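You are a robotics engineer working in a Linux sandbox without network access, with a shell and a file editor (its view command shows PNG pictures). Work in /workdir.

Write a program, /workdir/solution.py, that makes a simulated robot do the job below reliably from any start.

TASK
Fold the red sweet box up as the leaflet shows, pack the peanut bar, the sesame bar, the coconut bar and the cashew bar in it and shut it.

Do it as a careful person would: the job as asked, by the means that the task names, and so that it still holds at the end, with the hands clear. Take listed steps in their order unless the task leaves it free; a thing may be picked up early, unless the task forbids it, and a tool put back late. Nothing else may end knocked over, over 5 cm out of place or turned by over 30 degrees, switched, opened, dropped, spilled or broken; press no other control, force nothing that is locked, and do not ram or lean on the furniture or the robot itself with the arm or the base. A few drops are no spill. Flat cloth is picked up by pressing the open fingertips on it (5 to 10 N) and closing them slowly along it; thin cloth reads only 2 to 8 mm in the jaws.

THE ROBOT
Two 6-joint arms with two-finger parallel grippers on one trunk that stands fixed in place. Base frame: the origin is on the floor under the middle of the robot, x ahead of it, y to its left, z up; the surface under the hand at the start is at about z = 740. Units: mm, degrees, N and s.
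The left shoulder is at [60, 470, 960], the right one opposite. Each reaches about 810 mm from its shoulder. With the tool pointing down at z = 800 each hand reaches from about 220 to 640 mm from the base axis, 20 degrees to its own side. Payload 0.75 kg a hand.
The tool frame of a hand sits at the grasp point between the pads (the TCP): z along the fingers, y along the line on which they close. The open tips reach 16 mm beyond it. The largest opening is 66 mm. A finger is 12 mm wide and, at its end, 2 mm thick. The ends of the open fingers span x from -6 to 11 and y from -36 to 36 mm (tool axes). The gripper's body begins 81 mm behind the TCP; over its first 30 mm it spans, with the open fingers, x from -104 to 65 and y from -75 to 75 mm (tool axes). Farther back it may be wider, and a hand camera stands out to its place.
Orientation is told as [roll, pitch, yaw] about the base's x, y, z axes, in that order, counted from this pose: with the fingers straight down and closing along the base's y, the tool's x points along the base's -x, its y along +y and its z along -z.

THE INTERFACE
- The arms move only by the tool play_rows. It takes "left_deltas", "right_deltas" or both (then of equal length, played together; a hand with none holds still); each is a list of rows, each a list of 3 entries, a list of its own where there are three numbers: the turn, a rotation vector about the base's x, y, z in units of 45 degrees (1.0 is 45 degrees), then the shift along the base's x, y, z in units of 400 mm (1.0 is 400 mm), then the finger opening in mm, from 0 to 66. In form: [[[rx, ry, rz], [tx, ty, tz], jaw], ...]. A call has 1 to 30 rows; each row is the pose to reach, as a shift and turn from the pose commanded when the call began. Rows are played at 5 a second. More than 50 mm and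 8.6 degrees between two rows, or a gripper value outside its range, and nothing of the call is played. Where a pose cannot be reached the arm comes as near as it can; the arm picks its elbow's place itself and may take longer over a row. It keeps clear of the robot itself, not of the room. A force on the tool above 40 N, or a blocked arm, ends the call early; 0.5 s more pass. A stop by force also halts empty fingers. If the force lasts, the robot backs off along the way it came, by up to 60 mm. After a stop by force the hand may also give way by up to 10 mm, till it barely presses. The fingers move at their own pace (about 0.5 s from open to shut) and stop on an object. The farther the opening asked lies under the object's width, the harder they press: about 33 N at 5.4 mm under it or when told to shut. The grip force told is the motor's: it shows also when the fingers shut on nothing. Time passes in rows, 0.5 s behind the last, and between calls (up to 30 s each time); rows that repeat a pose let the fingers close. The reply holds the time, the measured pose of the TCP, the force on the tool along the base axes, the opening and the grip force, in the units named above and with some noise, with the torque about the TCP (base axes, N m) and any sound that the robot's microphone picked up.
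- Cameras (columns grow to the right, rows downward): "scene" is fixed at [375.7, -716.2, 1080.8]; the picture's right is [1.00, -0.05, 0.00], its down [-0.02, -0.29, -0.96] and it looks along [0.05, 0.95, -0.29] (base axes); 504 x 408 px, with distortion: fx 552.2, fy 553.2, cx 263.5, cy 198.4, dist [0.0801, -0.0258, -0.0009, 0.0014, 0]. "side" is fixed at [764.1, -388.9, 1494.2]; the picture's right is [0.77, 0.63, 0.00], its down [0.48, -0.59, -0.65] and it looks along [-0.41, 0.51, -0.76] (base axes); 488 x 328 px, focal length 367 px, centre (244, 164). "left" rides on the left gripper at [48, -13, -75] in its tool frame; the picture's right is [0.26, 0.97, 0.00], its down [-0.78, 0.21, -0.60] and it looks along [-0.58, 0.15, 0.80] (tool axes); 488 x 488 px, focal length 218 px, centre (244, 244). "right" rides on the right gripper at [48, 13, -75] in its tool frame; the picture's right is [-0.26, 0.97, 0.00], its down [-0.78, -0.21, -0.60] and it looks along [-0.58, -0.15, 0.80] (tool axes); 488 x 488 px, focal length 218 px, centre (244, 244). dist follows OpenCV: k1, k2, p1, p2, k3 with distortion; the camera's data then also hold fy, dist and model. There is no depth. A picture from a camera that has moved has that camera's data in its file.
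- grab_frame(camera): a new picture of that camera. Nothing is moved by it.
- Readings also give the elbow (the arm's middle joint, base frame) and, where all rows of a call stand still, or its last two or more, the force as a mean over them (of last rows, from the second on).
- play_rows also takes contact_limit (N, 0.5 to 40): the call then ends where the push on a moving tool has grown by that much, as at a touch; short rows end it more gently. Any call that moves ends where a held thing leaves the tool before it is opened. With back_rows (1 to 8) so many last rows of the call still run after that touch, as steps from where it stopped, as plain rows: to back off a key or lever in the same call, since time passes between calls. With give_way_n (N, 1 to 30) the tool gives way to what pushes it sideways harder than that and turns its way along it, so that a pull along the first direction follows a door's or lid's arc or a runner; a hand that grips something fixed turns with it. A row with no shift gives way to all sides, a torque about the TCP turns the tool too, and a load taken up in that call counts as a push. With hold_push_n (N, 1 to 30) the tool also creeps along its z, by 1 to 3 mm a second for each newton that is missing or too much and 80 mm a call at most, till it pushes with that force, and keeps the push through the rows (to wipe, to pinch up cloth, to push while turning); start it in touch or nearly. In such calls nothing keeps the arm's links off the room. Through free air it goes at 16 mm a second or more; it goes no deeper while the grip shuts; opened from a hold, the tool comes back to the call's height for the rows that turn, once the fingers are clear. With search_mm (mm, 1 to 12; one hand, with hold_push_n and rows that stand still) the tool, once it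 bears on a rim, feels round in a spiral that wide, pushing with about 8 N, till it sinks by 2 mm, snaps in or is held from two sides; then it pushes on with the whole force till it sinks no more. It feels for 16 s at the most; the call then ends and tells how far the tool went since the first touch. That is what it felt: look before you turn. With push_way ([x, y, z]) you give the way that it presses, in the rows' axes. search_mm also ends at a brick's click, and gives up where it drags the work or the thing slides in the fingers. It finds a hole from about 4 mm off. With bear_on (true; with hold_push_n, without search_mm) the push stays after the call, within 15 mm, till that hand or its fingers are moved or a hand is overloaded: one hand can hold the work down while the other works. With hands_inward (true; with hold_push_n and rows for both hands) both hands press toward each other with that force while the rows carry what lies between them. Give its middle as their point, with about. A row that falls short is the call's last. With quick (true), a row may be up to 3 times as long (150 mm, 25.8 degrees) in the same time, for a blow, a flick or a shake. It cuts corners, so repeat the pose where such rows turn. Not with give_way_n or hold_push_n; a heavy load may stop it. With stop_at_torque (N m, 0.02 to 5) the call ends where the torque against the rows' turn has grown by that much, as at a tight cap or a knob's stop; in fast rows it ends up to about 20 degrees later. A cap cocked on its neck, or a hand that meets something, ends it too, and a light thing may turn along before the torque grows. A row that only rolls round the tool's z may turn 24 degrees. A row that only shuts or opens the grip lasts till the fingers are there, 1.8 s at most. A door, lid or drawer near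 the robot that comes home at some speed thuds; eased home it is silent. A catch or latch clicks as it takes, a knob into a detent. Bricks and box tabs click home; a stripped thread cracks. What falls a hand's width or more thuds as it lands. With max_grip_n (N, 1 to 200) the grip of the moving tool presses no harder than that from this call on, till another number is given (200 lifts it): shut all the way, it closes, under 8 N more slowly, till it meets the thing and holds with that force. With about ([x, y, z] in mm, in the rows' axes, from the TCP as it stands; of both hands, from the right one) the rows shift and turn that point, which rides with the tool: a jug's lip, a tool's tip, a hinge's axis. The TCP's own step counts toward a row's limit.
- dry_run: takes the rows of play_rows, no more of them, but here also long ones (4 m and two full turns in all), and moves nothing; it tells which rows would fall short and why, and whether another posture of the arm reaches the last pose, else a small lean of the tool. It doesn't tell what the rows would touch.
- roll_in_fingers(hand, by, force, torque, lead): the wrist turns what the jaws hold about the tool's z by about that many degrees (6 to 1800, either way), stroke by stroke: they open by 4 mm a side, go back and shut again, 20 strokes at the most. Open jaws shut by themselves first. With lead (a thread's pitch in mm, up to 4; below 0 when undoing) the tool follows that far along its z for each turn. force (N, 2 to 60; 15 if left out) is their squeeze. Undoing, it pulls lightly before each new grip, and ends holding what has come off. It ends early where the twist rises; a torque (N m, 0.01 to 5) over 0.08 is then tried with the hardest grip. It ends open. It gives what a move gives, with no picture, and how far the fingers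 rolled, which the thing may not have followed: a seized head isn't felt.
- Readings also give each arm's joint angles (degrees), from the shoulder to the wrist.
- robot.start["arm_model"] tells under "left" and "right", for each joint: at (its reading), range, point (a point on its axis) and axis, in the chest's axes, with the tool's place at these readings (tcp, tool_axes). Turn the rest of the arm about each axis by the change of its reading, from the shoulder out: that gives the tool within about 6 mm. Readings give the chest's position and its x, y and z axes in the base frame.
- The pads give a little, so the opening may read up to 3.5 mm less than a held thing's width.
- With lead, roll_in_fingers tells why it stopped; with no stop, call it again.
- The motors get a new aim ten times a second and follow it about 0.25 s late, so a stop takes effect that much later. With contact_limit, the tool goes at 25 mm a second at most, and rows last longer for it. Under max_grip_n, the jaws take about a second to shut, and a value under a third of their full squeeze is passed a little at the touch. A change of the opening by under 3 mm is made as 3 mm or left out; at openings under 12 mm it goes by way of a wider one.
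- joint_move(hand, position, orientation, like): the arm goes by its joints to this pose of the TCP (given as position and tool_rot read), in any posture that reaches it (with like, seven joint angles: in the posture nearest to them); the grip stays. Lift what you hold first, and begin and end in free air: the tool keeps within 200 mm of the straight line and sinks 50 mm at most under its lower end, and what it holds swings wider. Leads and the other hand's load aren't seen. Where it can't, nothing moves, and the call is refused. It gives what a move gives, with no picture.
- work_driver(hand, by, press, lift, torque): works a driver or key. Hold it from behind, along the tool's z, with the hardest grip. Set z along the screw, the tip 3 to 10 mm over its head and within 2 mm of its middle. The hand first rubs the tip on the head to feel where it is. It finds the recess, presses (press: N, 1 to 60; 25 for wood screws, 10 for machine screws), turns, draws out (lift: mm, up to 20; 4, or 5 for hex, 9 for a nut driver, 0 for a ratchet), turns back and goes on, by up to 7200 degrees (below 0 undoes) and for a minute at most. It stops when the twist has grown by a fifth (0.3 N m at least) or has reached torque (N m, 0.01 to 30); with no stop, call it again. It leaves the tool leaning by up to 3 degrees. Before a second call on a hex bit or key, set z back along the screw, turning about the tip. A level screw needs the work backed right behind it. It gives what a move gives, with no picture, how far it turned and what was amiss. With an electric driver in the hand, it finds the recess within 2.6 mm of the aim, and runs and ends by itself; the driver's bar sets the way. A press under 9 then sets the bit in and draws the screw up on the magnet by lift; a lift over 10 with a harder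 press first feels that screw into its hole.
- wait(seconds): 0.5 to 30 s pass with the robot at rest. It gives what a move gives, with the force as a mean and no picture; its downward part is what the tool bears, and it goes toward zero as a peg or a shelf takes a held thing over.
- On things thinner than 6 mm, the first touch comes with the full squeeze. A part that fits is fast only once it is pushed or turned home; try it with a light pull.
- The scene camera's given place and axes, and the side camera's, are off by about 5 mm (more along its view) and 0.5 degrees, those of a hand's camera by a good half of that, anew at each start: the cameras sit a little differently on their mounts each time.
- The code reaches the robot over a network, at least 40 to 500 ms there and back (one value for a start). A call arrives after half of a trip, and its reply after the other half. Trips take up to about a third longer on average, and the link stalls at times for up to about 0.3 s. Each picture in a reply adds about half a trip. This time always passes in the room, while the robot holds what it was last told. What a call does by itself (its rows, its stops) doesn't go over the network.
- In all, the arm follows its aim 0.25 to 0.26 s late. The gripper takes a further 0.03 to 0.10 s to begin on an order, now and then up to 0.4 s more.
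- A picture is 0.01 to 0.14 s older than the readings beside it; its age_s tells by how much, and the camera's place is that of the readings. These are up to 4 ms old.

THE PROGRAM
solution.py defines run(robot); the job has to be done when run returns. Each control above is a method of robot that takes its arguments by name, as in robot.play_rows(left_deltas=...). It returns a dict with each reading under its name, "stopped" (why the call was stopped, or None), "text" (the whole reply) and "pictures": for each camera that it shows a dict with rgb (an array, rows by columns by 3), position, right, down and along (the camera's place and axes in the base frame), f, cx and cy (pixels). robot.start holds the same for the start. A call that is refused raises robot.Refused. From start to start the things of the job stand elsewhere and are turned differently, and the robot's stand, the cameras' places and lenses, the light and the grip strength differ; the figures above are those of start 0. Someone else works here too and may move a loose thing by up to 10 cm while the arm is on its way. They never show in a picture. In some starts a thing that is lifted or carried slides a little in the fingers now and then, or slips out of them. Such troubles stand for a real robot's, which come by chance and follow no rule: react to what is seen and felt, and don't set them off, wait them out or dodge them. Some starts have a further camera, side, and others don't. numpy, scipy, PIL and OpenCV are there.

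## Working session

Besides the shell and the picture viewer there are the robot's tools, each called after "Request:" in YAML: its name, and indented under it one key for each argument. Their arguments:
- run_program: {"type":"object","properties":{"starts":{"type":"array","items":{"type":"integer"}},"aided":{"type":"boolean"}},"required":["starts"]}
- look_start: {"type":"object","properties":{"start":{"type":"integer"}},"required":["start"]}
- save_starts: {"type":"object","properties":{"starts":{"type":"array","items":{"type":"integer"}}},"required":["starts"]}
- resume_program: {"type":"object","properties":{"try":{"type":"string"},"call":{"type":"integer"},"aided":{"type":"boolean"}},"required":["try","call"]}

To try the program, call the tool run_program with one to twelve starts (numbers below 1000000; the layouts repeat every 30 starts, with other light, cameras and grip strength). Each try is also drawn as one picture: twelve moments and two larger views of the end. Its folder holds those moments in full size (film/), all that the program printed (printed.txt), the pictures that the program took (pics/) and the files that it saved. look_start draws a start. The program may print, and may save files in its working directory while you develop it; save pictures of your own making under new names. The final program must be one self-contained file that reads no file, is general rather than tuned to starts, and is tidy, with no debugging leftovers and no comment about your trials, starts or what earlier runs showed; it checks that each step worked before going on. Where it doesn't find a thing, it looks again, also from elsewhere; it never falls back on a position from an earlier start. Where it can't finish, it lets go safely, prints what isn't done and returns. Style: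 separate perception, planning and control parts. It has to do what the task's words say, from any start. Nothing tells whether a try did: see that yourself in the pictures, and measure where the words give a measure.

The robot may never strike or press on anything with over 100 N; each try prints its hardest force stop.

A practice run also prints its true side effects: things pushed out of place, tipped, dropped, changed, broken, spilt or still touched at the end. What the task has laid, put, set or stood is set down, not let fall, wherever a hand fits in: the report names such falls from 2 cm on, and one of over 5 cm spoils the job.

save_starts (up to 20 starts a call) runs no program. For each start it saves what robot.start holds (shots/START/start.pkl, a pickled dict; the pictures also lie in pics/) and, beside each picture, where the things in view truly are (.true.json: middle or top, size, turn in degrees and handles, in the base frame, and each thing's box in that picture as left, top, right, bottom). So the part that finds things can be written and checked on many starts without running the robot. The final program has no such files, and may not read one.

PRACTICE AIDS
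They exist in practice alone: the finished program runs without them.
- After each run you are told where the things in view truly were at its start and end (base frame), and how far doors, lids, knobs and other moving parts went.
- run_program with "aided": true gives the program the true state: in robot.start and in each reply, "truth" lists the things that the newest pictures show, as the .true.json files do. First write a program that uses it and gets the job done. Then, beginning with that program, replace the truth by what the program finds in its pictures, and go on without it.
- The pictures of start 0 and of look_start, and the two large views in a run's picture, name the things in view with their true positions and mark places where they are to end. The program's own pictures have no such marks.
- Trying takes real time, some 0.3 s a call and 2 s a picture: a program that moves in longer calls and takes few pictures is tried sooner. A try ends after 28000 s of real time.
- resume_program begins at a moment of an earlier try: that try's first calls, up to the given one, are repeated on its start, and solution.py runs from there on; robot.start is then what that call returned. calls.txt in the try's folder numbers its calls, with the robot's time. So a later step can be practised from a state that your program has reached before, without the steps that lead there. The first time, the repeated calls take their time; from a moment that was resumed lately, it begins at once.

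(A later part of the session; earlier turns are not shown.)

```bash
cd /workdir && ls && wc -l src/* && cat build.sh && cat src/60_folds.py
```

```text
__pycache__
build.sh
dev
fk.sh
lg.sh
mont.py
o.sh
pics
runs
shots
solution.py
src
st.sh
start0
tmp
    85 src/00_head.py
   263 src/10_models.py
   634 src/20_perception.py
   313 src/30_control.py
   350 src/40_planning.py
   197 src/50_skills.py
   391 src/60_folds.py
   259 src/70_job.py
  2492 total
#!/bin/bash
# build.sh "python settings" [checkpoints...] : debug build;  build.sh clean : the plain program
cd /workdir
if [ "$1" = clean ]; then cat src/[0-8]*.py > solution.py; else
{ cat src/[0-8]*.py dev/dbg.py; python3 - "${@:2}" <<'P'
import base64,sys,pickle,os
CK={}
for f in sys.argv[1:]:
    d,n=os.path.split(f); t=[float(l.split()[1]) for l in open(d+'/calls.txt') if l.split()[0]==n[:-3]][0]
    CK[t]=(f,base64.b64encode(open(f,'rb').read()))
print('CK=%r'%CK)
d=pickle.load(open('/workdir/shots/2/start.pkl','rb')); print('MODEL=%r'%base64.b64encode(pickle.dumps({k:v for k,v in d.items() if k not in('pictures','truth')})))
P
echo "$1"; } > solution.py; fi; python3 -m py_compile solution.py
class Folds(Moves):
    """The actions on the box.  Card springs back, so each crease is bent too far and held for a while.

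    From the front wall on, the box lies with its front to the left hand and its lid to the right hand.
    """

    def drag(self, place):
        """Slide the flat blank towards a place under two fingertips, turning it by 50 degrees at most."""
        path = [self.box] + [step for step in slide_path(self.box, place) if abs(step.yaw - self.box.yaw) <= 50]
        paths = {}
        for hand in HANDS:
            u, v = outermost_spot(path, SIGN[hand])
            self.press(hand, u, v, tilt=20, force=6)
            spots = [step.at(u, v, CARD + 1) for step in path]
            paths[hand] = [self.rig.goal(hand).but(at=b, push=2.5 * unit(b - a + 1e-6) - 6 * UP)
                           for a, b in zip(spots, spots[1:])]
        self.rig.move(paths, 12, free=False)
        self.world.assume(path[-1])
        self.let_go()

    def carry(self, place):
        """Take the box by its right side, unless that is close to the robot's stand, and slide it to a place."""
        hand = "right" if self.box.at(0, -101.5)[0] > STAND_FRONT + 37 else "left"
        s, path = SIGN[hand], [self.box, *slide_path(self.box, place)]
        side, R = hand + " side", leaning(90, s * 90)
        grip = self.handy(hand, lambda k: on_panel(path[int(k)], side, 0, s * 124, CARD / 2, R), 0, len(path) - 1)
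        self.pinch(hand, grip(0))
        self.follow(hand, [grip(k).shifted(2 * UP) for k in range(1, len(path))], step=15)
        self.world.assume(path[-1])
        self.leave(hand, jaw=30)

    def break_edge(self, hand, more):
        """Push on the edge of a side with a pad and roll the side a little way off the table."""
        s, force = SIGN[hand], 17 + 2 * more
        self.press(OTHER[hand], 0, -s * 55, tilt=30, force=24)
        box = self.box

        def grip(reach, angle, tilt, push=0, lift=0):
            inward, up = vec(0, -s * cosd(angle), -sind(angle)), vec(0, -s * sind(angle), cosd(angle))
            return Pose(box.at(0, s * 101.5, 0.8) - box.R @ inward * reach, box.R @ leaning(tilt, s * 90), 66,
                        pad(s, 66), box.R @ (inward * push + up * lift))

        self.approach(hand, grip(52, 0, 8).shifted(8 * UP))
        self.rig.move({hand: grip(47, 0, 5)}, 3, within=0.6)
        stages = (0, 2, -1), (8, -4, 2), (16, -7, 3), (24, -11, 3), (30, -13, 3)
        self.follow(hand, [grip(46, 0, 4, 0, -3), grip(41, 0, 4, 6, -3)]
                    + [grip(41, angle, tilt, force, lift) for angle, tilt, lift in stages], step=3)
        self.dwell()
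        self.rig.move({hand: [grip(43, 26, -9), grip(62, 22, 5)]}, 6)
        self.suppose({hand + " side": 14})
        self.let_go()

    def raise_side(self, hand, more):
        """Put one fingertip under the side's raised edge and push the side over."""
        s, side, to = SIGN[hand], hand + " side", 142 + 5 * more
        self.press(OTHER[hand], 0, -s * 10, tilt=30)
        box = self.box
        outward = s * box.R[:, 1]
        poses = [scooping(box, side, (0, s * 142.7), outward, a, depth=np.interp(a, (14, 45, 80), (6, 7, 11)),
                          force=7.5 * np.sqrt(a / to)) for a in [box[side], *angles(box[side], to)]]
        under = poses[0].but(push=(0, 0, 0))
        under = under.shifted(-min(5, under.at[2] - TABLE - 3) * UP)
        self.approach(hand, under.shifted(12 * outward), back=20, within=0.7)
        self.follow(hand, [under] + poses, step=4)
        self.dwell()
        self.follow(hand, [pose.but(push=(0, 0, 0)) for pose in poses[::-1] if pose.at[2] > TABLE + 12][:11], step=12)
        self.suppose({side: 87, hand + " front ear": -15, hand + " back ear": -15})
        self.leave(hand)
        self.leave(OTHER[hand])

    def swing(self, hand, panel, grip, to, opening=26.0, step=6.0):
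        """Pinch a panel, bend it to this angle and bring it back to where it will stay; grip(angle) gives the pose."""
        start, stays = self.box[panel], 0.63 * (to - 10)
        self.pinch(hand, grip(start), opening)
        self.follow(hand, [grip(a) for a in angles(start, to)], step)
        self.dwell()
        self.follow(hand, [grip(a) for a in angles(to, stays)], step)
        self.suppose({panel: stays})
        self.leave(hand, jaw=opening - 2)

    def fold_ears(self, hand, more):
        s = SIGN[hand]
        for end, ear in ((-1, hand + " front ear"), (1, hand + " back ear")):
            if self.box[ear] < 62:
                self.press(OTHER[hand], -end * 25, -s * 24, yaw=-s * 90)
                box, R = self.box, leaning(90, s * 90) @ turn((0, 0, 90 - 90 * end))
                self.swing(hand, ear, lambda a: on_panel(box.folded({ear: a}), ear, end * 91, s * 123, CARD / 2, R,
                                                         push=1.5 * sind(a) * UP), 136 + 4 * more)
        self.leave(OTHER[hand])

    def tip_base(self, more):
        """Hold the front wall down and tip the base up by its right side, so that the front's edge leaves the table."""
        self.press("left", -88, 0)
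        box, by = self.box, 33 + 4 * more
        pivot, axis = box.pivots[INDEX["front"]], -box.hinges[INDEX["front"]]
        grip = on_panel(box, "right side", 25, -122, CARD / 2, leaning(90, -90))
        grip = grip.turned(grip.at, -axis * by / 2)
        self.pinch("right", grip)
        poses = [grip.turned(pivot, axis * a).but(push=UP * 2 * a / by) for a in np.linspace(0, by, 6)]
        self.follow("right", poses)
        self.dwell()
        self.leave("left", back=60)
        self.follow("right", poses[::-1])
        self.suppose({"front": 16})
        self.leave("right", jaw=30)

    def crease_inner_wall(self, more):
        """Scoop the inner wall up, pinch it and bend it in while its crease is pressed on the table."""
        self.press("right", 88, 0, tilt=38, force=20)
        box = self.box
        along, curl = box.R[:, 0], max(0, box["curl"])
        rise = max(0, 46 - box["front"] - curl) / 30

        def pinching(state, push=(0, 0, 0)):
            return on_panel(state, "inner", -124, 0, CARD / 2, leaning(90, 180, 90), push=push)

        def grip(front, curl, push=(0, 0, 0)):
            return pinching(box.folded({"front": front, "top": 0, "inner": curl}), push)

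        def lifted(share):
            """All four creases between the holding hand and the lifted edge give a little."""
            share *= rise
            bent = box.folded({"front": box["front"] + 5 * share, "top": 8 * share, "inner": curl + 8 * share})
            return bent.tipped("back", 9 * share)

        def under(share, depth, jaw=30):
            R = pinching(lifted(1)).R
            return Pose(lifted(share).at(-148.5, 0, 0, "inner") + depth * R[:, 2], R, jaw, pad(-np.sign(R[2, 1]), jaw))

        if rise > 0.25:
            first = under(0, 10)
            first = first.shifted(-min(4, first.at[2] - TABLE - 3) * UP)
            self.approach("left", first.shifted(-16 * along), back=20)
            self.follow("left", [first, under(0.1, 13), under(0.6, 20)]
                        + [under(1, 24.5, jaw) for jaw in (30, 20, 10, 3)] + [pinching(lifted(1))] * 3, step=5)
        else:
            self.pinch("left", pinching(lifted(1)), 30)
        stages = (25, 25, 6, 4), (4, 48, 12, 6), (2, 80, 16, 6), (2, 126 + 4 * more, 18, 5)
        self.follow("left", [grip(f, c, -down * UP - out * along) for f, c, down, out in stages if c > curl], step=5)
        self.dwell()
        self.follow("left", [grip(20, 100, -4 * UP), grip(48, 76, 4 * along - 2 * UP)], step=5)
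        self.dwell(4)
        self.follow("left", [grip(26, 72)])
        self.suppose({"front": 24, "top": 16, "inner": 54})
        self.leave("left", jaw=30)

    def raise_front(self, more):
        """Push the front wall up against the ears with one fingertip."""
        self.press("right", 5, 0, force=22)
        box = self.box
        along = box.R[:, 0]

        def under(front, depth):
            return hooking(box, box.folded({"front": front}).at(-103.7 + depth, 0, 0, "front"), 180, 45, 66,
                           push=-UP * max(0, front - 45) / 12)

        first, force = under(box["front"], 8).shifted(-3 * UP), 3 * along
        self.approach("left", first.shifted(-18 * along), back=20)
        self.follow("left", [first], step=5)
        for front in (45, 60, 75, 87 + 2 * more):
            force = self.drive("left", under(front, 10), along, force + along)
        self.dwell()
        self.follow("left", [under(70, 10), under(45, 10).shifted(-5 * along)], step=8)
        self.suppose({"front": 53})
        self.leave("left")

    def roll_inner_wall(self):
        """Hold the front wall upright with one fingertip and roll the inner wall down with the other."""
        self.press("right", 46, 30, tilt=38, force=22)
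        box = self.box
        along, start = box.R[:, 0], min(box["curl"], 130)

        def state(front, curl):
            top = np.interp(curl, (60, 110, 180), (18, 28, 68))
            return box.folded({"front": front, "top": top, "inner": curl - top})

        def under(front, tilt):
            return hooking(box, state(front, start).at(-89.7, 60, 0, "front"), 180, tilt, 66, push=-2 * UP)

        def grip(curl, steeper=0):
            folded, deeper = state(np.interp(curl, (130, 175), (86, 90)), curl), np.interp(curl, (110, 160), (0, 7))
            outside = folded.at(-89.7 + deeper, 60, 0, "front")
            span = (folded.at(-130.4 - deeper, 60, 0, "inner") - outside) @ box.R
            tilt = np.clip(np.arctan2(span[2], span[0]) / DEG + steeper, 0, 62)
            return hooking(box, outside, 180, tilt, np.linalg.norm(span))

        first, force = under(box["front"], 46), 2 * along
        self.approach("left", first.shifted(-8 * along), back=20)
        self.follow("left", [first], step=4)
        for front, tilt in ((65, 48), (78, 53), (86, 57)):
            if front > box["front"] or front == 86:
                force = self.drive("left", under(front, tilt), along, force + along)
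        force = force - 2 * UP
        self.follow("left", [grip(start, 4).but(push=force)] * 3)
        for curl, forward, up in ((start + 8, -1, -1), (92, -1, -1), (104, -1, -1), (116, 0, -1), (130, 0, -1),
                                  (145, 1, -1), (160, 1, 0), (170, 1, 0), (179.5, 0, 1)):
            if curl >= start + 8:
                force = self.drive("left", grip(curl), [along, UP], force + forward * along + up * UP)
        self.follow("left", [self.rig.goal("left").but(jaw=0)] * 4)
        self.suppose({"front": 90, "top": 58, "inner": 120})

    def press_top(self):
        """Set the right fingertips on the top of the doubled front wall."""
        top = Pose(self.box.at(-58, -46, 48.5), self.box.R @ leaning(18, -80, 180))
        self.approach("right", top.shifted(6 * UP), via=self.box.R @ vec(80, 0, 15))
        self.follow("right", [top.but(push=-4 * UP)], step=3)
        return top

    def lock_front(self, more):
        """Double the front wall over the ears, and press its top down until the tabs click into the base."""
        rig = self.rig
        if self.box["front"] < 82:
            self.roll_inner_wall()
            grip = rig.goal("left")
            grip = grip.but(at=rig.pose("left", grip.point).at, push=-8 * UP)
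            self.follow("left", [grip])
            self.leave("right")
            self.look()
            top = self.press_top()
            for force, squeeze in ((13, 20), (18, 12), (22, 8), (26, 5)):
                rig.move({"right": [top.but(push=-force * UP)] * 2, "left": grip.but(push=-12 * UP)}, 3, free=False,
                         max_grip_n=squeeze)
                self.dwell(1)
            self.leave("left", jaw=30)
        else:
            top = self.press_top()
        self.suppose({"front": 89, "top": 86, "inner": 93})
        for force in (16, 21, 26, 29):
            heard = rig.clicked
            self.hold_front(70)
            rig.move({hand: rig.goal(hand).but(push=-force * UP) for hand in HANDS}, 3, free=False)
            self.dwell(1.5)
            if heard:
                break
        rig.move({"right": [top.shifted(shift) for shift in (4 * UP, 14 * UP, self.box.R @ vec(90, 0, 25))]}, 20)
        self.leave("left")

    def hold_base(self):
        self.press("left", 10, 45, tilt=27, force=22)

    def raise_back(self, more):
        """Tip the box to get a finger under the flap, then pull the lid up by it so that the back wall bends."""
        box = self.box
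        along, flat = box.R[:, 0], box.at(251.2, 0, 0, "flap")[2] < TABLE + 15

        def grip(back, lid, pull=0, lag=0):
            folded = box.folded({"back": back, "lid": lid, "flap": -lag})
            pose = on_panel(folded, "flap", 231, -35, CARD / 2, leaning(90, 0, 90))
            return pose.but(push=-pull * pose.R[:, 2])

        def under(back, lid, depth, tilt, jaw=44):
            pose = hooking(box, box.folded({"back": back, "lid": lid}).at(251.2, -35, 0, "flap"), 0, tilt, jaw)
            return pose.backed(-depth)

        if flat:
            wall = Pose(box.at(-59.2, 0, 22), box.R @ leaning(0, 180, 90))
            self.pinch("left", wall, 30)
            self.follow("left", [wall.turned(box.at(-64, 0, 0), -box.R[:, 1] * a).but(push=-2 * UP)
                                 for a in (3, 6.5 + more)])
            first = hooking(box, box.at(240, -35, 6), 0, 44, 66)
        else:
            self.hold_base()
            first = under(box["back"], box["lid"], 14, 44, 66).shifted(-8 * UP)
        self.approach("right", first.shifted(26 * along), back=20)
        self.follow("right", [first, first.shifted(10 * UP)], step=8)
        if flat:
            self.leave("left", jaw=30)
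            self.hold_base()
        back = max(23, box["back"] + 5)
        lifting = [under(*stage) for stage in ((9, 7, 16, 48, 56), (16, 10, 19, 54)) if stage[0] > box["back"] + 5]
        closing = [under(back, 13, 20, 54, jaw) for jaw in (44, 30, 18, 8)] + [grip(back, 13)] * 3
        pulling = [grip(*stage) for stage in ((38, 16, 6, 6), (54, 19, 8, 12), (72, 20, 8, 16), (86, 19, 7, 18))]
        self.follow("right", lifting + closing, step=8)
        self.follow("right", pulling, step=12)
        self.dwell()
        self.follow("right", [grip(70, 14, 0, 8), grip(50, 9)], step=15)
        self.suppose({"back": 47, "lid": 6})
        self.leave("right", jaw=30)

    def fold_wing(self, side, more):
        self.hold_base()
        box, s, wing = self.box, SIGN[side], side + " wing"
        grip = self.handy("right", lambda a: on_panel(box.folded({wing: a}), wing, 190, s * 120, CARD / 2,
                                                      leaning(90, s * 10, s * 10 + 90)), box[wing], 118)
        self.swing("right", wing, grip, 118 + 3 * more, 24)

    def double_wing(self, side, more):
        """Squeeze a wing nearly flat on the lid, so that it stays square to it."""
        self.hold_base()
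        box, wing, to = self.box, side + " wing", min(176, 165 + 5 * more)
        grip = self.handy("right", lambda a: straddling(box, side, a), box[wing], to)
        across = box.R[:, 1]
        force = -3 * SIGN[side] * across
        self.approach("right", grip(box[wing] - 20), back=35)
        for angle in (110, 135, 152, to):
            force = self.drive("right", grip(angle), across, force, most=12)
        self.dwell()
        self.follow("right", [grip(120), grip(85)], step=8)
        self.suppose({wing: 95})
        self.leave("right", jaw=56)

    def hold_front(self, v=40):
        self.press("left", -50, v, 44.5, tilt=48, force=20, toward=self.box.yaw + 180, yaw=self.box.yaw + 90)

    def fold_flap(self, more):
        self.hold_front()
        box, to = self.box, 105 + 4 * more

        def grip(angle):
            folded = box.folded({"back": box["back"] - 7 * angle / to, "flap": angle})
            return on_panel(folded, "flap", 229, -30, CARD / 2, leaning(90, 0, 90))

        self.swing("right", "flap", grip, to, 28, step=10)
        self.suppose({"back": box["back"] - 6})
        self.leave("left")

    def lid_grip(self, box, slope, back=86):
        """The right hand with one fingertip on the back wall and one on the lid, which is level at slope 90."""
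        folded = box.folded({"back": back, "lid": slope - back + 90})
        on_lid = folded.at(150.4, -15, 0, "lid")
        span = (on_lid - folded.at(93.4, -15, 0, "back")) @ box.R
        return hooking(box, on_lid, 0, np.arctan2(span[2], -span[0]) / DEG, np.linalg.norm(span), upper=True)

    def lower_lid(self):
        """Push the lid over, swing a finger behind the back wall and bring the lid half down; returns the force."""
        self.hold_front()
        box = self.box
        along, outside, raised = box.R[:, 0], -box.axes[INDEX["lid"]][:, 2], box["back"] + box["lid"]

        def touch(back, lid):
            reach = np.interp(back + lid, (50, 68, 94, 116), (88, 82, 66, 54))
            tilt = np.interp(back + lid, (50, 68, 94, 116), (76, 68, 58, 48))
            on_lid = box.folded({"back": back, "lid": lid}).at(103.4 + reach, -15, 0, "lid")
            return hooking(box, on_lid, 0, tilt, 0, upper=True)

        self.approach("right", touch(box["back"], box["lid"]).shifted(10 * outside), back=40)
        self.follow("right", [touch(*stage) for stage in ((58, 9), (79, 13), (82, 30)) if sum(stage) > raised + 8]
                    + [hooking(box, box.at(41, -15, 79), 0, tilt, jaw, upper=True, push=-3 * along)
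                       for tilt, jaw in ((36, 0), (34, 30), (34, 66), (34, 66), (52, 66))], step=10)
        force = self.drive("right", self.lid_grip(box, 55), [along, UP], -2 * along - 3 * UP, most=10)
        self.suppose({"back": 86, "lid": 59})
        self.dwell(4)
        self.leave("left", back=60)
        return force

    def tuck_flap(self, force, more):
        """Bend the flap in with the left fingertip while the lid comes down, till it is behind the front wall."""
        rig, box = self.rig, self.box
        along, ways, fold = box.R[:, 0], [box.R[:, 0], UP], 107 + 5 * more

        def guide(slope, flap):
            folded = box.folded({"back": 86, "lid": slope + 4, "flap": flap})
            tilt = np.interp(slope + flap, (60, 110), (12, 48))
            return Pose(folded.at(236.9 - more, 0, -1, "flap"), box.R @ leaning(tilt, 180, 90))

        first = box["back"] + box["lid"] - 90, box["flap"]
        self.approach("left", guide(*first).shifted(-6 * box.axes[INDEX["flap"]][:, 2]), back=35)
        forces = {"left": np.zeros(3), "right": force}
        for slope, flap, added in ((55, 25, 0), (56, 52, 0), (58, 82, 4), (62, fold - 5, 2), (68, fold, 1),
                                   (74, fold, 0), (78, fold - 4, 0)):
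            if flap > first[1] + 10:
                forces = {"left": forces["left"] + added * along, "right": forces["right"] - 0.7 * added * along}
                poses = {"left": guide(slope, flap), "right": self.lid_grip(box, slope)}
                forces = self.drive_hands(poses, ways, forces, most=18)
        out = rig.goal("left").but(push=(0, 0, 0)).shifted(-14 * along)
        rig.move({"left": [out, out.backed(30)], "right": self.lid_grip(box, 81).but(push=force)}, 7, free=False)
        self.suppose({"back": 86, "lid": 85, "flap": 92})
        self.leave("left")

    def shut_lid(self, more):
        """Lower the lid, tuck the flap in and press the lid home; if the flap is not in, let the lid rise again."""
        force = self.lower_lid()
        self.look(("lid", "flap"))
        self.tuck_flap(force, more)
        self.look(("lid",))
        box = self.box
        if more < 2 and not flap_tucked(box, self.rig.view("left")):
            self.follow("right", [self.lid_grip(box, slope) for slope in (70, 55)])
            self.suppose({"back": 52, "lid": 48, "flap": 62})
            self.leave("right", jaw=66, back=100)
            return
        top, forces = Pose(box.at(-42, 0, 72), box.R @ leaning(40, 180, 90)), {"left": np.zeros(3), "right": force}
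        self.approach("left", top)
        for height, slope, back in ((54, 84, 87), (48, 86, 89), (44.5 - more, 88, 90)):
            poses = {"left": top.but(at=box.at(-42, 0, height)), "right": self.lid_grip(box, slope, back)}
            forces = self.drive_hands(poses, [box.R[:, 0], UP], forces, most=12)
        self.dwell()
        self.suppose({"back": 89, "lid": 92, "flap": 88})
        self.leave("right", jaw=min(66, self.rig.goal("right").jaw + 6), back=25)
        self.rig.move({"right": self.rig.goal("right").shifted(80 * box.R[:, 0] + 50 * UP)})
        self.leave("left", back=70)
```

```bash
cd /workdir && cat src/70_job.py
```

```text
class Skills(Folds):
    """Adds the handling of the bars, which are soft and are gripped lightly."""

    def hover(self, name, goal):
        """Bring a hand over a bar and see it from there; returns the grasp and where the bar is."""
        for _ in range(3):
            bar = self.bars[name]
            grasp = choose_grasp(self.world, bar, goal, self.room(but=name), tried=self.tried)
            if not grasp:
                raise Trouble(f"no hand can take the {name}")
            self.tried.append(grasp.taking(bar))
            self.travel(grasp.hand, grasp.taking(bar).shifted(45 * UP), within=4)
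            found = find_bar(self.box, [self.rig.view(grasp.hand), self.rig.view("scene")], name, bar)
            if not found:
                raise Trouble(f"the {name} is not where it was")
            self.bars[name] = found
            if found.off(bar) < 15:
                return grasp, found
        raise Trouble(f"the {name} does not lie still")

    def lay_down(self, hand, pose):
        width = self.rig.arms[hand].gap
        self.rig.move({hand: pose.shifted(3 * UP)}, 20, within=1.2)
        self.follow(hand, [pose.but(push=-3 * UP)], step=3)
        opened = pose.but(jaw=width + 7, load=None)
        self.rig.move({hand: [opened] * 3 + [opened.shifted(60 * UP)]}, 20, max_grip_n=200)

    def bring(self, name, grasp, goal, rise):
        """Carry the bar in a hand over its goal, see how it sits in the fingers, and lay it down.

        A bar from the front crosses the box's wall lengthwise, in line with its place.
        """
        rig, hand, into_box = self.rig, grasp.hand, goal().p[2] > TABLE
        above = UP * (47 if into_box else 28)
        over = grasp.laying(goal()).shifted(above + rise)
        if into_box and self.box.local(rig.pose(hand).at)[0] < -110 and hand == "left":
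            self.travel(hand, over.shifted(-118 * self.box.R[:, 0]))
        self.travel(hand, over, within=4)
        views = [rig.view(hand), rig.view("scene")]
        carried = Bar(*rig.pose(hand).at - grasp.HEIGHT * UP, goal().yaw)
        found = find_bar(self.box, views[:1], name, carried, 0.25)
        slid = carried.R[:, 0] * (carried.R[:, 0] @ (found.p - carried.p) if found and found.off(carried) < 30 else 0)
        self.world.update(views, [])
        place = grasp.laying(goal()).shifted(rise - slid)
        if place.shifted(above).off(rig.goal(hand)) > 6:
            self.travel(hand, place.shifted(above), within=4)
        self.lay_down(hand, place)

    def move_bar(self, name, goal):
        """Take a bar and lay it down; goal() tells where, as the box is then seen."""
        rig = self.rig
        grasp, bar = self.hover(name, goal())
        hand, take, held = grasp.hand, grasp.taking(bar), grasp.holding(bar)
        rig.move({hand: [take.shifted(18 * UP), take]}, 15, within=2)
        if rig.pose(hand).at[2] > take.at[2] + 5:
            raise Trouble(f"the fingers do not get down beside the {name}")
        rig.move({hand: [take.but(jaw=0)] * 7}, free=False, max_grip_n=5)
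        width = rig.arms[hand].gap
        if np.abs(width - BAR[1:]).min() > 6:
            raise Trouble(f"the fingers missed the {name}")
        del self.bars[name]
        try:
            rig.move({hand: held.shifted(26 * UP)}, 15)
            self.bring(name, grasp, goal, max(0, BAR[1] - 2 - width) / 2 * UP)
            bar = Bar(*goal().p, goal().yaw, fallen=bar.fallen)
        except Trouble as trouble:
            if abs(rig.arms[hand].gap - width) > 5:
                bar = Bar(*rig.pose(hand).at[:2], TABLE, bar.yaw, fallen=True)
                raise Trouble(f"the {name} slipped from the fingers") from trouble
            self.travel(hand, held.shifted(26 * UP))
            self.lay_down(hand, held)
            raise
        finally:
            self.bars[name] = bar

    def slide(self, name):
        """Draw a bar that cannot be gripped where it lies to a better place, with the fingertips lightly on its top."""
        rig, bar, room = self.rig, self.bars[name], self.room(but=name)
        clutter = np.c_[self.cluttered, np.full(len(self.cluttered), TABLE + 10)]
        plan = choose_slide(self.world, bar, Room(self.box, np.vstack([room.cloud.data, clutter])))
        if not plan:
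            raise Trouble(f"no hand can get at the {name}")
        hand, touch, shift = plan
        self.travel(hand, touch.shifted(35 * UP), within=4)
        rig.move({hand: touch.shifted(4 * UP)}, 15, within=1.5)
        pressing = touch.but(push=-4 * UP)
        self.follow(hand, [touch, pressing, pressing.shifted(shift)], step=5)
        self.bars[name] = Bar(*bar.p + shift, bar.yaw, bar.pitch, bar.roll, bar.fallen)
        rig.move({hand: touch.shifted(shift + 50 * UP)}, 12)

    def park(self, name, area, later):
        """Lay a bar on bare table outside the work area, from where it can be packed in the box as that is later."""
        bar, others = self.bars[name], np.vstack([BALL, *(b.outline() for n, b in self.bars.items() if n != name)])
        hands = [hand for hand in HANDS if best_grasp(self.world, hand, bar, bar, self.room())]
        if not hands:
            return self.slide(name)
        spots = [spot for spot in parking_spots(bar, (area, self.cluttered, others[:, :2]), (22, 12, 34))
                 if any(SIGN[hand] * spot.p[1] > -100 for hand in hands)]
        for spot in spots[:20]:
            if (choose_grasp(self.world, bar, spot, self.room())
                    and choose_grasp(self.world, spot, slot(later, 0), Room(later, others), 10)):
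                return self.move_bar(name, lambda: spot)
        between_hands = Bar(310, 0, TABLE + CARD, 90)
        vacant = self.box["right side"] < 20 and cKDTree(others).query(between_hands.outline())[0].min() > 20
        if len(hands) == 1 and vacant:
            return self.move_bar(name, lambda: between_hands)
        raise Trouble(f"there is no room to put the {name} aside")


# ======================================================================= the job

class Job:
    """The steps in their order, each looked at before the next one."""

    PARTS = ("fold the box", "pack the four bars", "shut the lid")

    def __init__(self, robot):
        self.skills = Skills(Rig(robot))
        self.stations, self.to_do = [], self.PARTS

    @property
    def box(self):
        return self.skills.box

    def attempt(self, action, *arguments):
        """Run an action; if it goes wrong, let go.  Tells whether it ran to its end."""
        try:
            action(*arguments)
            return True
        except SETBACKS as trouble:
            print(f"Trouble in {action.__name__}: {trouble}")
            self.skills.let_go()
            return False

    def insist(self, action, *arguments):
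        """Run an action that has to succeed, three times at the most."""
        if not (self.attempt(action, *arguments) or self.attempt(action, *arguments)):
            action(*arguments)

    def achieve(self, least, action, *arguments, watch=(), slack=5):
        """Repeat an action, a little more strongly each time, until the creases are seen at these angles or more.

        After the strongest action they may lack slack degrees.
        """
        def short(by=0):
            return any(self.box[name] < angle - by for name, angle in least.items())

        creases, more = [name for name in (*least, *watch) if name in PANELS], 0
        for _ in range(8):
            if more > 2 or (more and not short()):
                break
            self.make_ready()
            more += self.attempt(action, *arguments, more)
            self.insist(self.skills.look, creases)
            if short():
                self.insist(self.skills.look, creases, True)
        if short(slack) or not more:
            raise Trouble("these creases do not stay folded: " + ", ".join(least))

    def make_ready(self):
        """Get the bars out of the way and the box to its place, also when someone has moved either."""
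        skills, station = self.skills, self.stations[0]
        for _ in range(24):
            area = work_area(self.box, self.stations)
            near = cKDTree(area)
            in_the_way = [name for name, bar in skills.bars.items() if len(self.stations) > 1
                          and near.query(bar.outline()[:, :2])[0].min() < 10]
            if in_the_way:
                skills.let_go()
                if not self.attempt(skills.park, in_the_way[0], area, self.stations[-1].box):
                    self.insist(skills.survey)
            elif not station.holds(self.box):
                skills.let_go()
                self.attempt(skills.carry if self.box["right side"] > 60 else skills.drag, station.place)
            else:
                return
            self.insist(skills.look)
        raise Trouble("the box cannot be brought to a place where it can be folded")

    def fold(self):
        skills, self.stations = self.skills, stations(self.box)
        for hand in HANDS:
            self.achieve({hand + " side": 10}, skills.break_edge, hand)
        for hand in ("right", "left"):
            self.achieve({hand + " side": 78}, skills.raise_side, hand, watch=(hand + " front ear", hand + " back ear"))
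        for hand in HANDS:
            self.achieve({hand + " front ear": 62, hand + " back ear": 62}, skills.fold_ears, hand)
        del self.stations[0]
        self.achieve({"front": 13}, skills.tip_base)
        self.achieve({"curl": 45}, skills.crease_inner_wall, watch=("front", "inner"))
        self.achieve({"front": 42}, skills.raise_front, watch=("inner",))
        for _ in range(3):
            self.achieve({"front": 82}, skills.lock_front, watch=("top", "inner"))
            if skills.rig.clicked:
                break
        for name, angle in (("front", 89.3), ("top", 86), ("inner", 93), ("left side", 89), ("right side", 89),
                            ("left front ear", 89.5), ("right front ear", 89.5)):
            skills.world.expect(name, angle, 1)
        self.achieve({"back": 32}, skills.raise_back, watch=("lid", "flap"))
        del self.stations[0]
        for side in HANDS:
            self.achieve({side + " wing": 50}, skills.fold_wing, side, watch=("back", "lid"))
            self.achieve({side + " wing": 90}, skills.double_wing, side, watch=("back", "lid"))
        self.achieve({"flap": 48}, skills.fold_flap, watch=("back", "lid"))

    def inside(self):
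        """The bars that are seen inside the box, with their places across it."""
        spots = {name: self.box.local(self.skills.bars[name].p) for name in self.skills.seen}
        return {name: v for name, (u, v, w) in spots.items() if abs(u) < 45 and abs(v) < 88 and w < 25}

    def pack(self):
        """Lay the bars in one by one; one that falls into the box is laid anew if the fingers get at it."""
        skills, packed, tries = self.skills, {}, dict.fromkeys(HUES, 0)
        while len(packed) < len(HUES):
            name = next(name for name in HUES if name not in packed)
            if name not in skills.bars:
                self.insist(skills.survey)
            tries[name] += 1
            if name not in skills.bars or tries[name] > 8:
                raise Trouble(f"the {name} " + ("cannot be packed" if name in skills.bars else "is not to be seen"))
            self.make_ready()
            bar, room = skills.bars[name], skills.room(but=name)
            v = free_slot(packed.values(), over_the_lid=bar.p[1] < self.box.p[1])
            moved = False
            if tries[name] % 4 and finger_room(bar, room) >= 7 and choose_grasp(skills.world, bar, slot(self.box, v), room):
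                moved = self.attempt(skills.move_bar, name, lambda: slot(self.box, v))
            else:
                self.attempt(skills.slide, name)
            self.insist(skills.look, ("back", "lid"))
            if not moved or name not in skills.seen:
                self.insist(skills.survey)
            inside = self.inside()
            if moved or (name in inside and tries[name] > 3):
                packed[name] = v
            packed = {n: inside.get(n, v) for n, v in packed.items() if n in inside or n not in skills.seen}

    def shut(self):
        self.achieve({"back": 80, "lid": 80}, self.skills.shut_lid, watch=("flap",), slack=0)

    def run(self):
        self.skills.get_bearings()
        for k, part in enumerate((self.fold, self.pack, self.shut)):
            self.to_do = self.PARTS[k:]
            part()


def run(robot):
    rig = Rig(robot)
    blanks = find_blank([rig.view(name, robot.start["pictures"][name]) for name in ("scene", *HANDS)])
    job = Job(Mirror(robot) if blanks and blanks[0].p[1] > 0 else robot)
    try:
        job.run()
        print("The box is folded, packed and shut.")
    except SETBACKS as trouble:
        print(f"Giving up, because {trouble}. Not done: {', '.join(job.to_do)}.")
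        try:
            job.skills.stand_back()
        except SETBACKS as further:
            print(f"A hand could not draw back: {further}")
```

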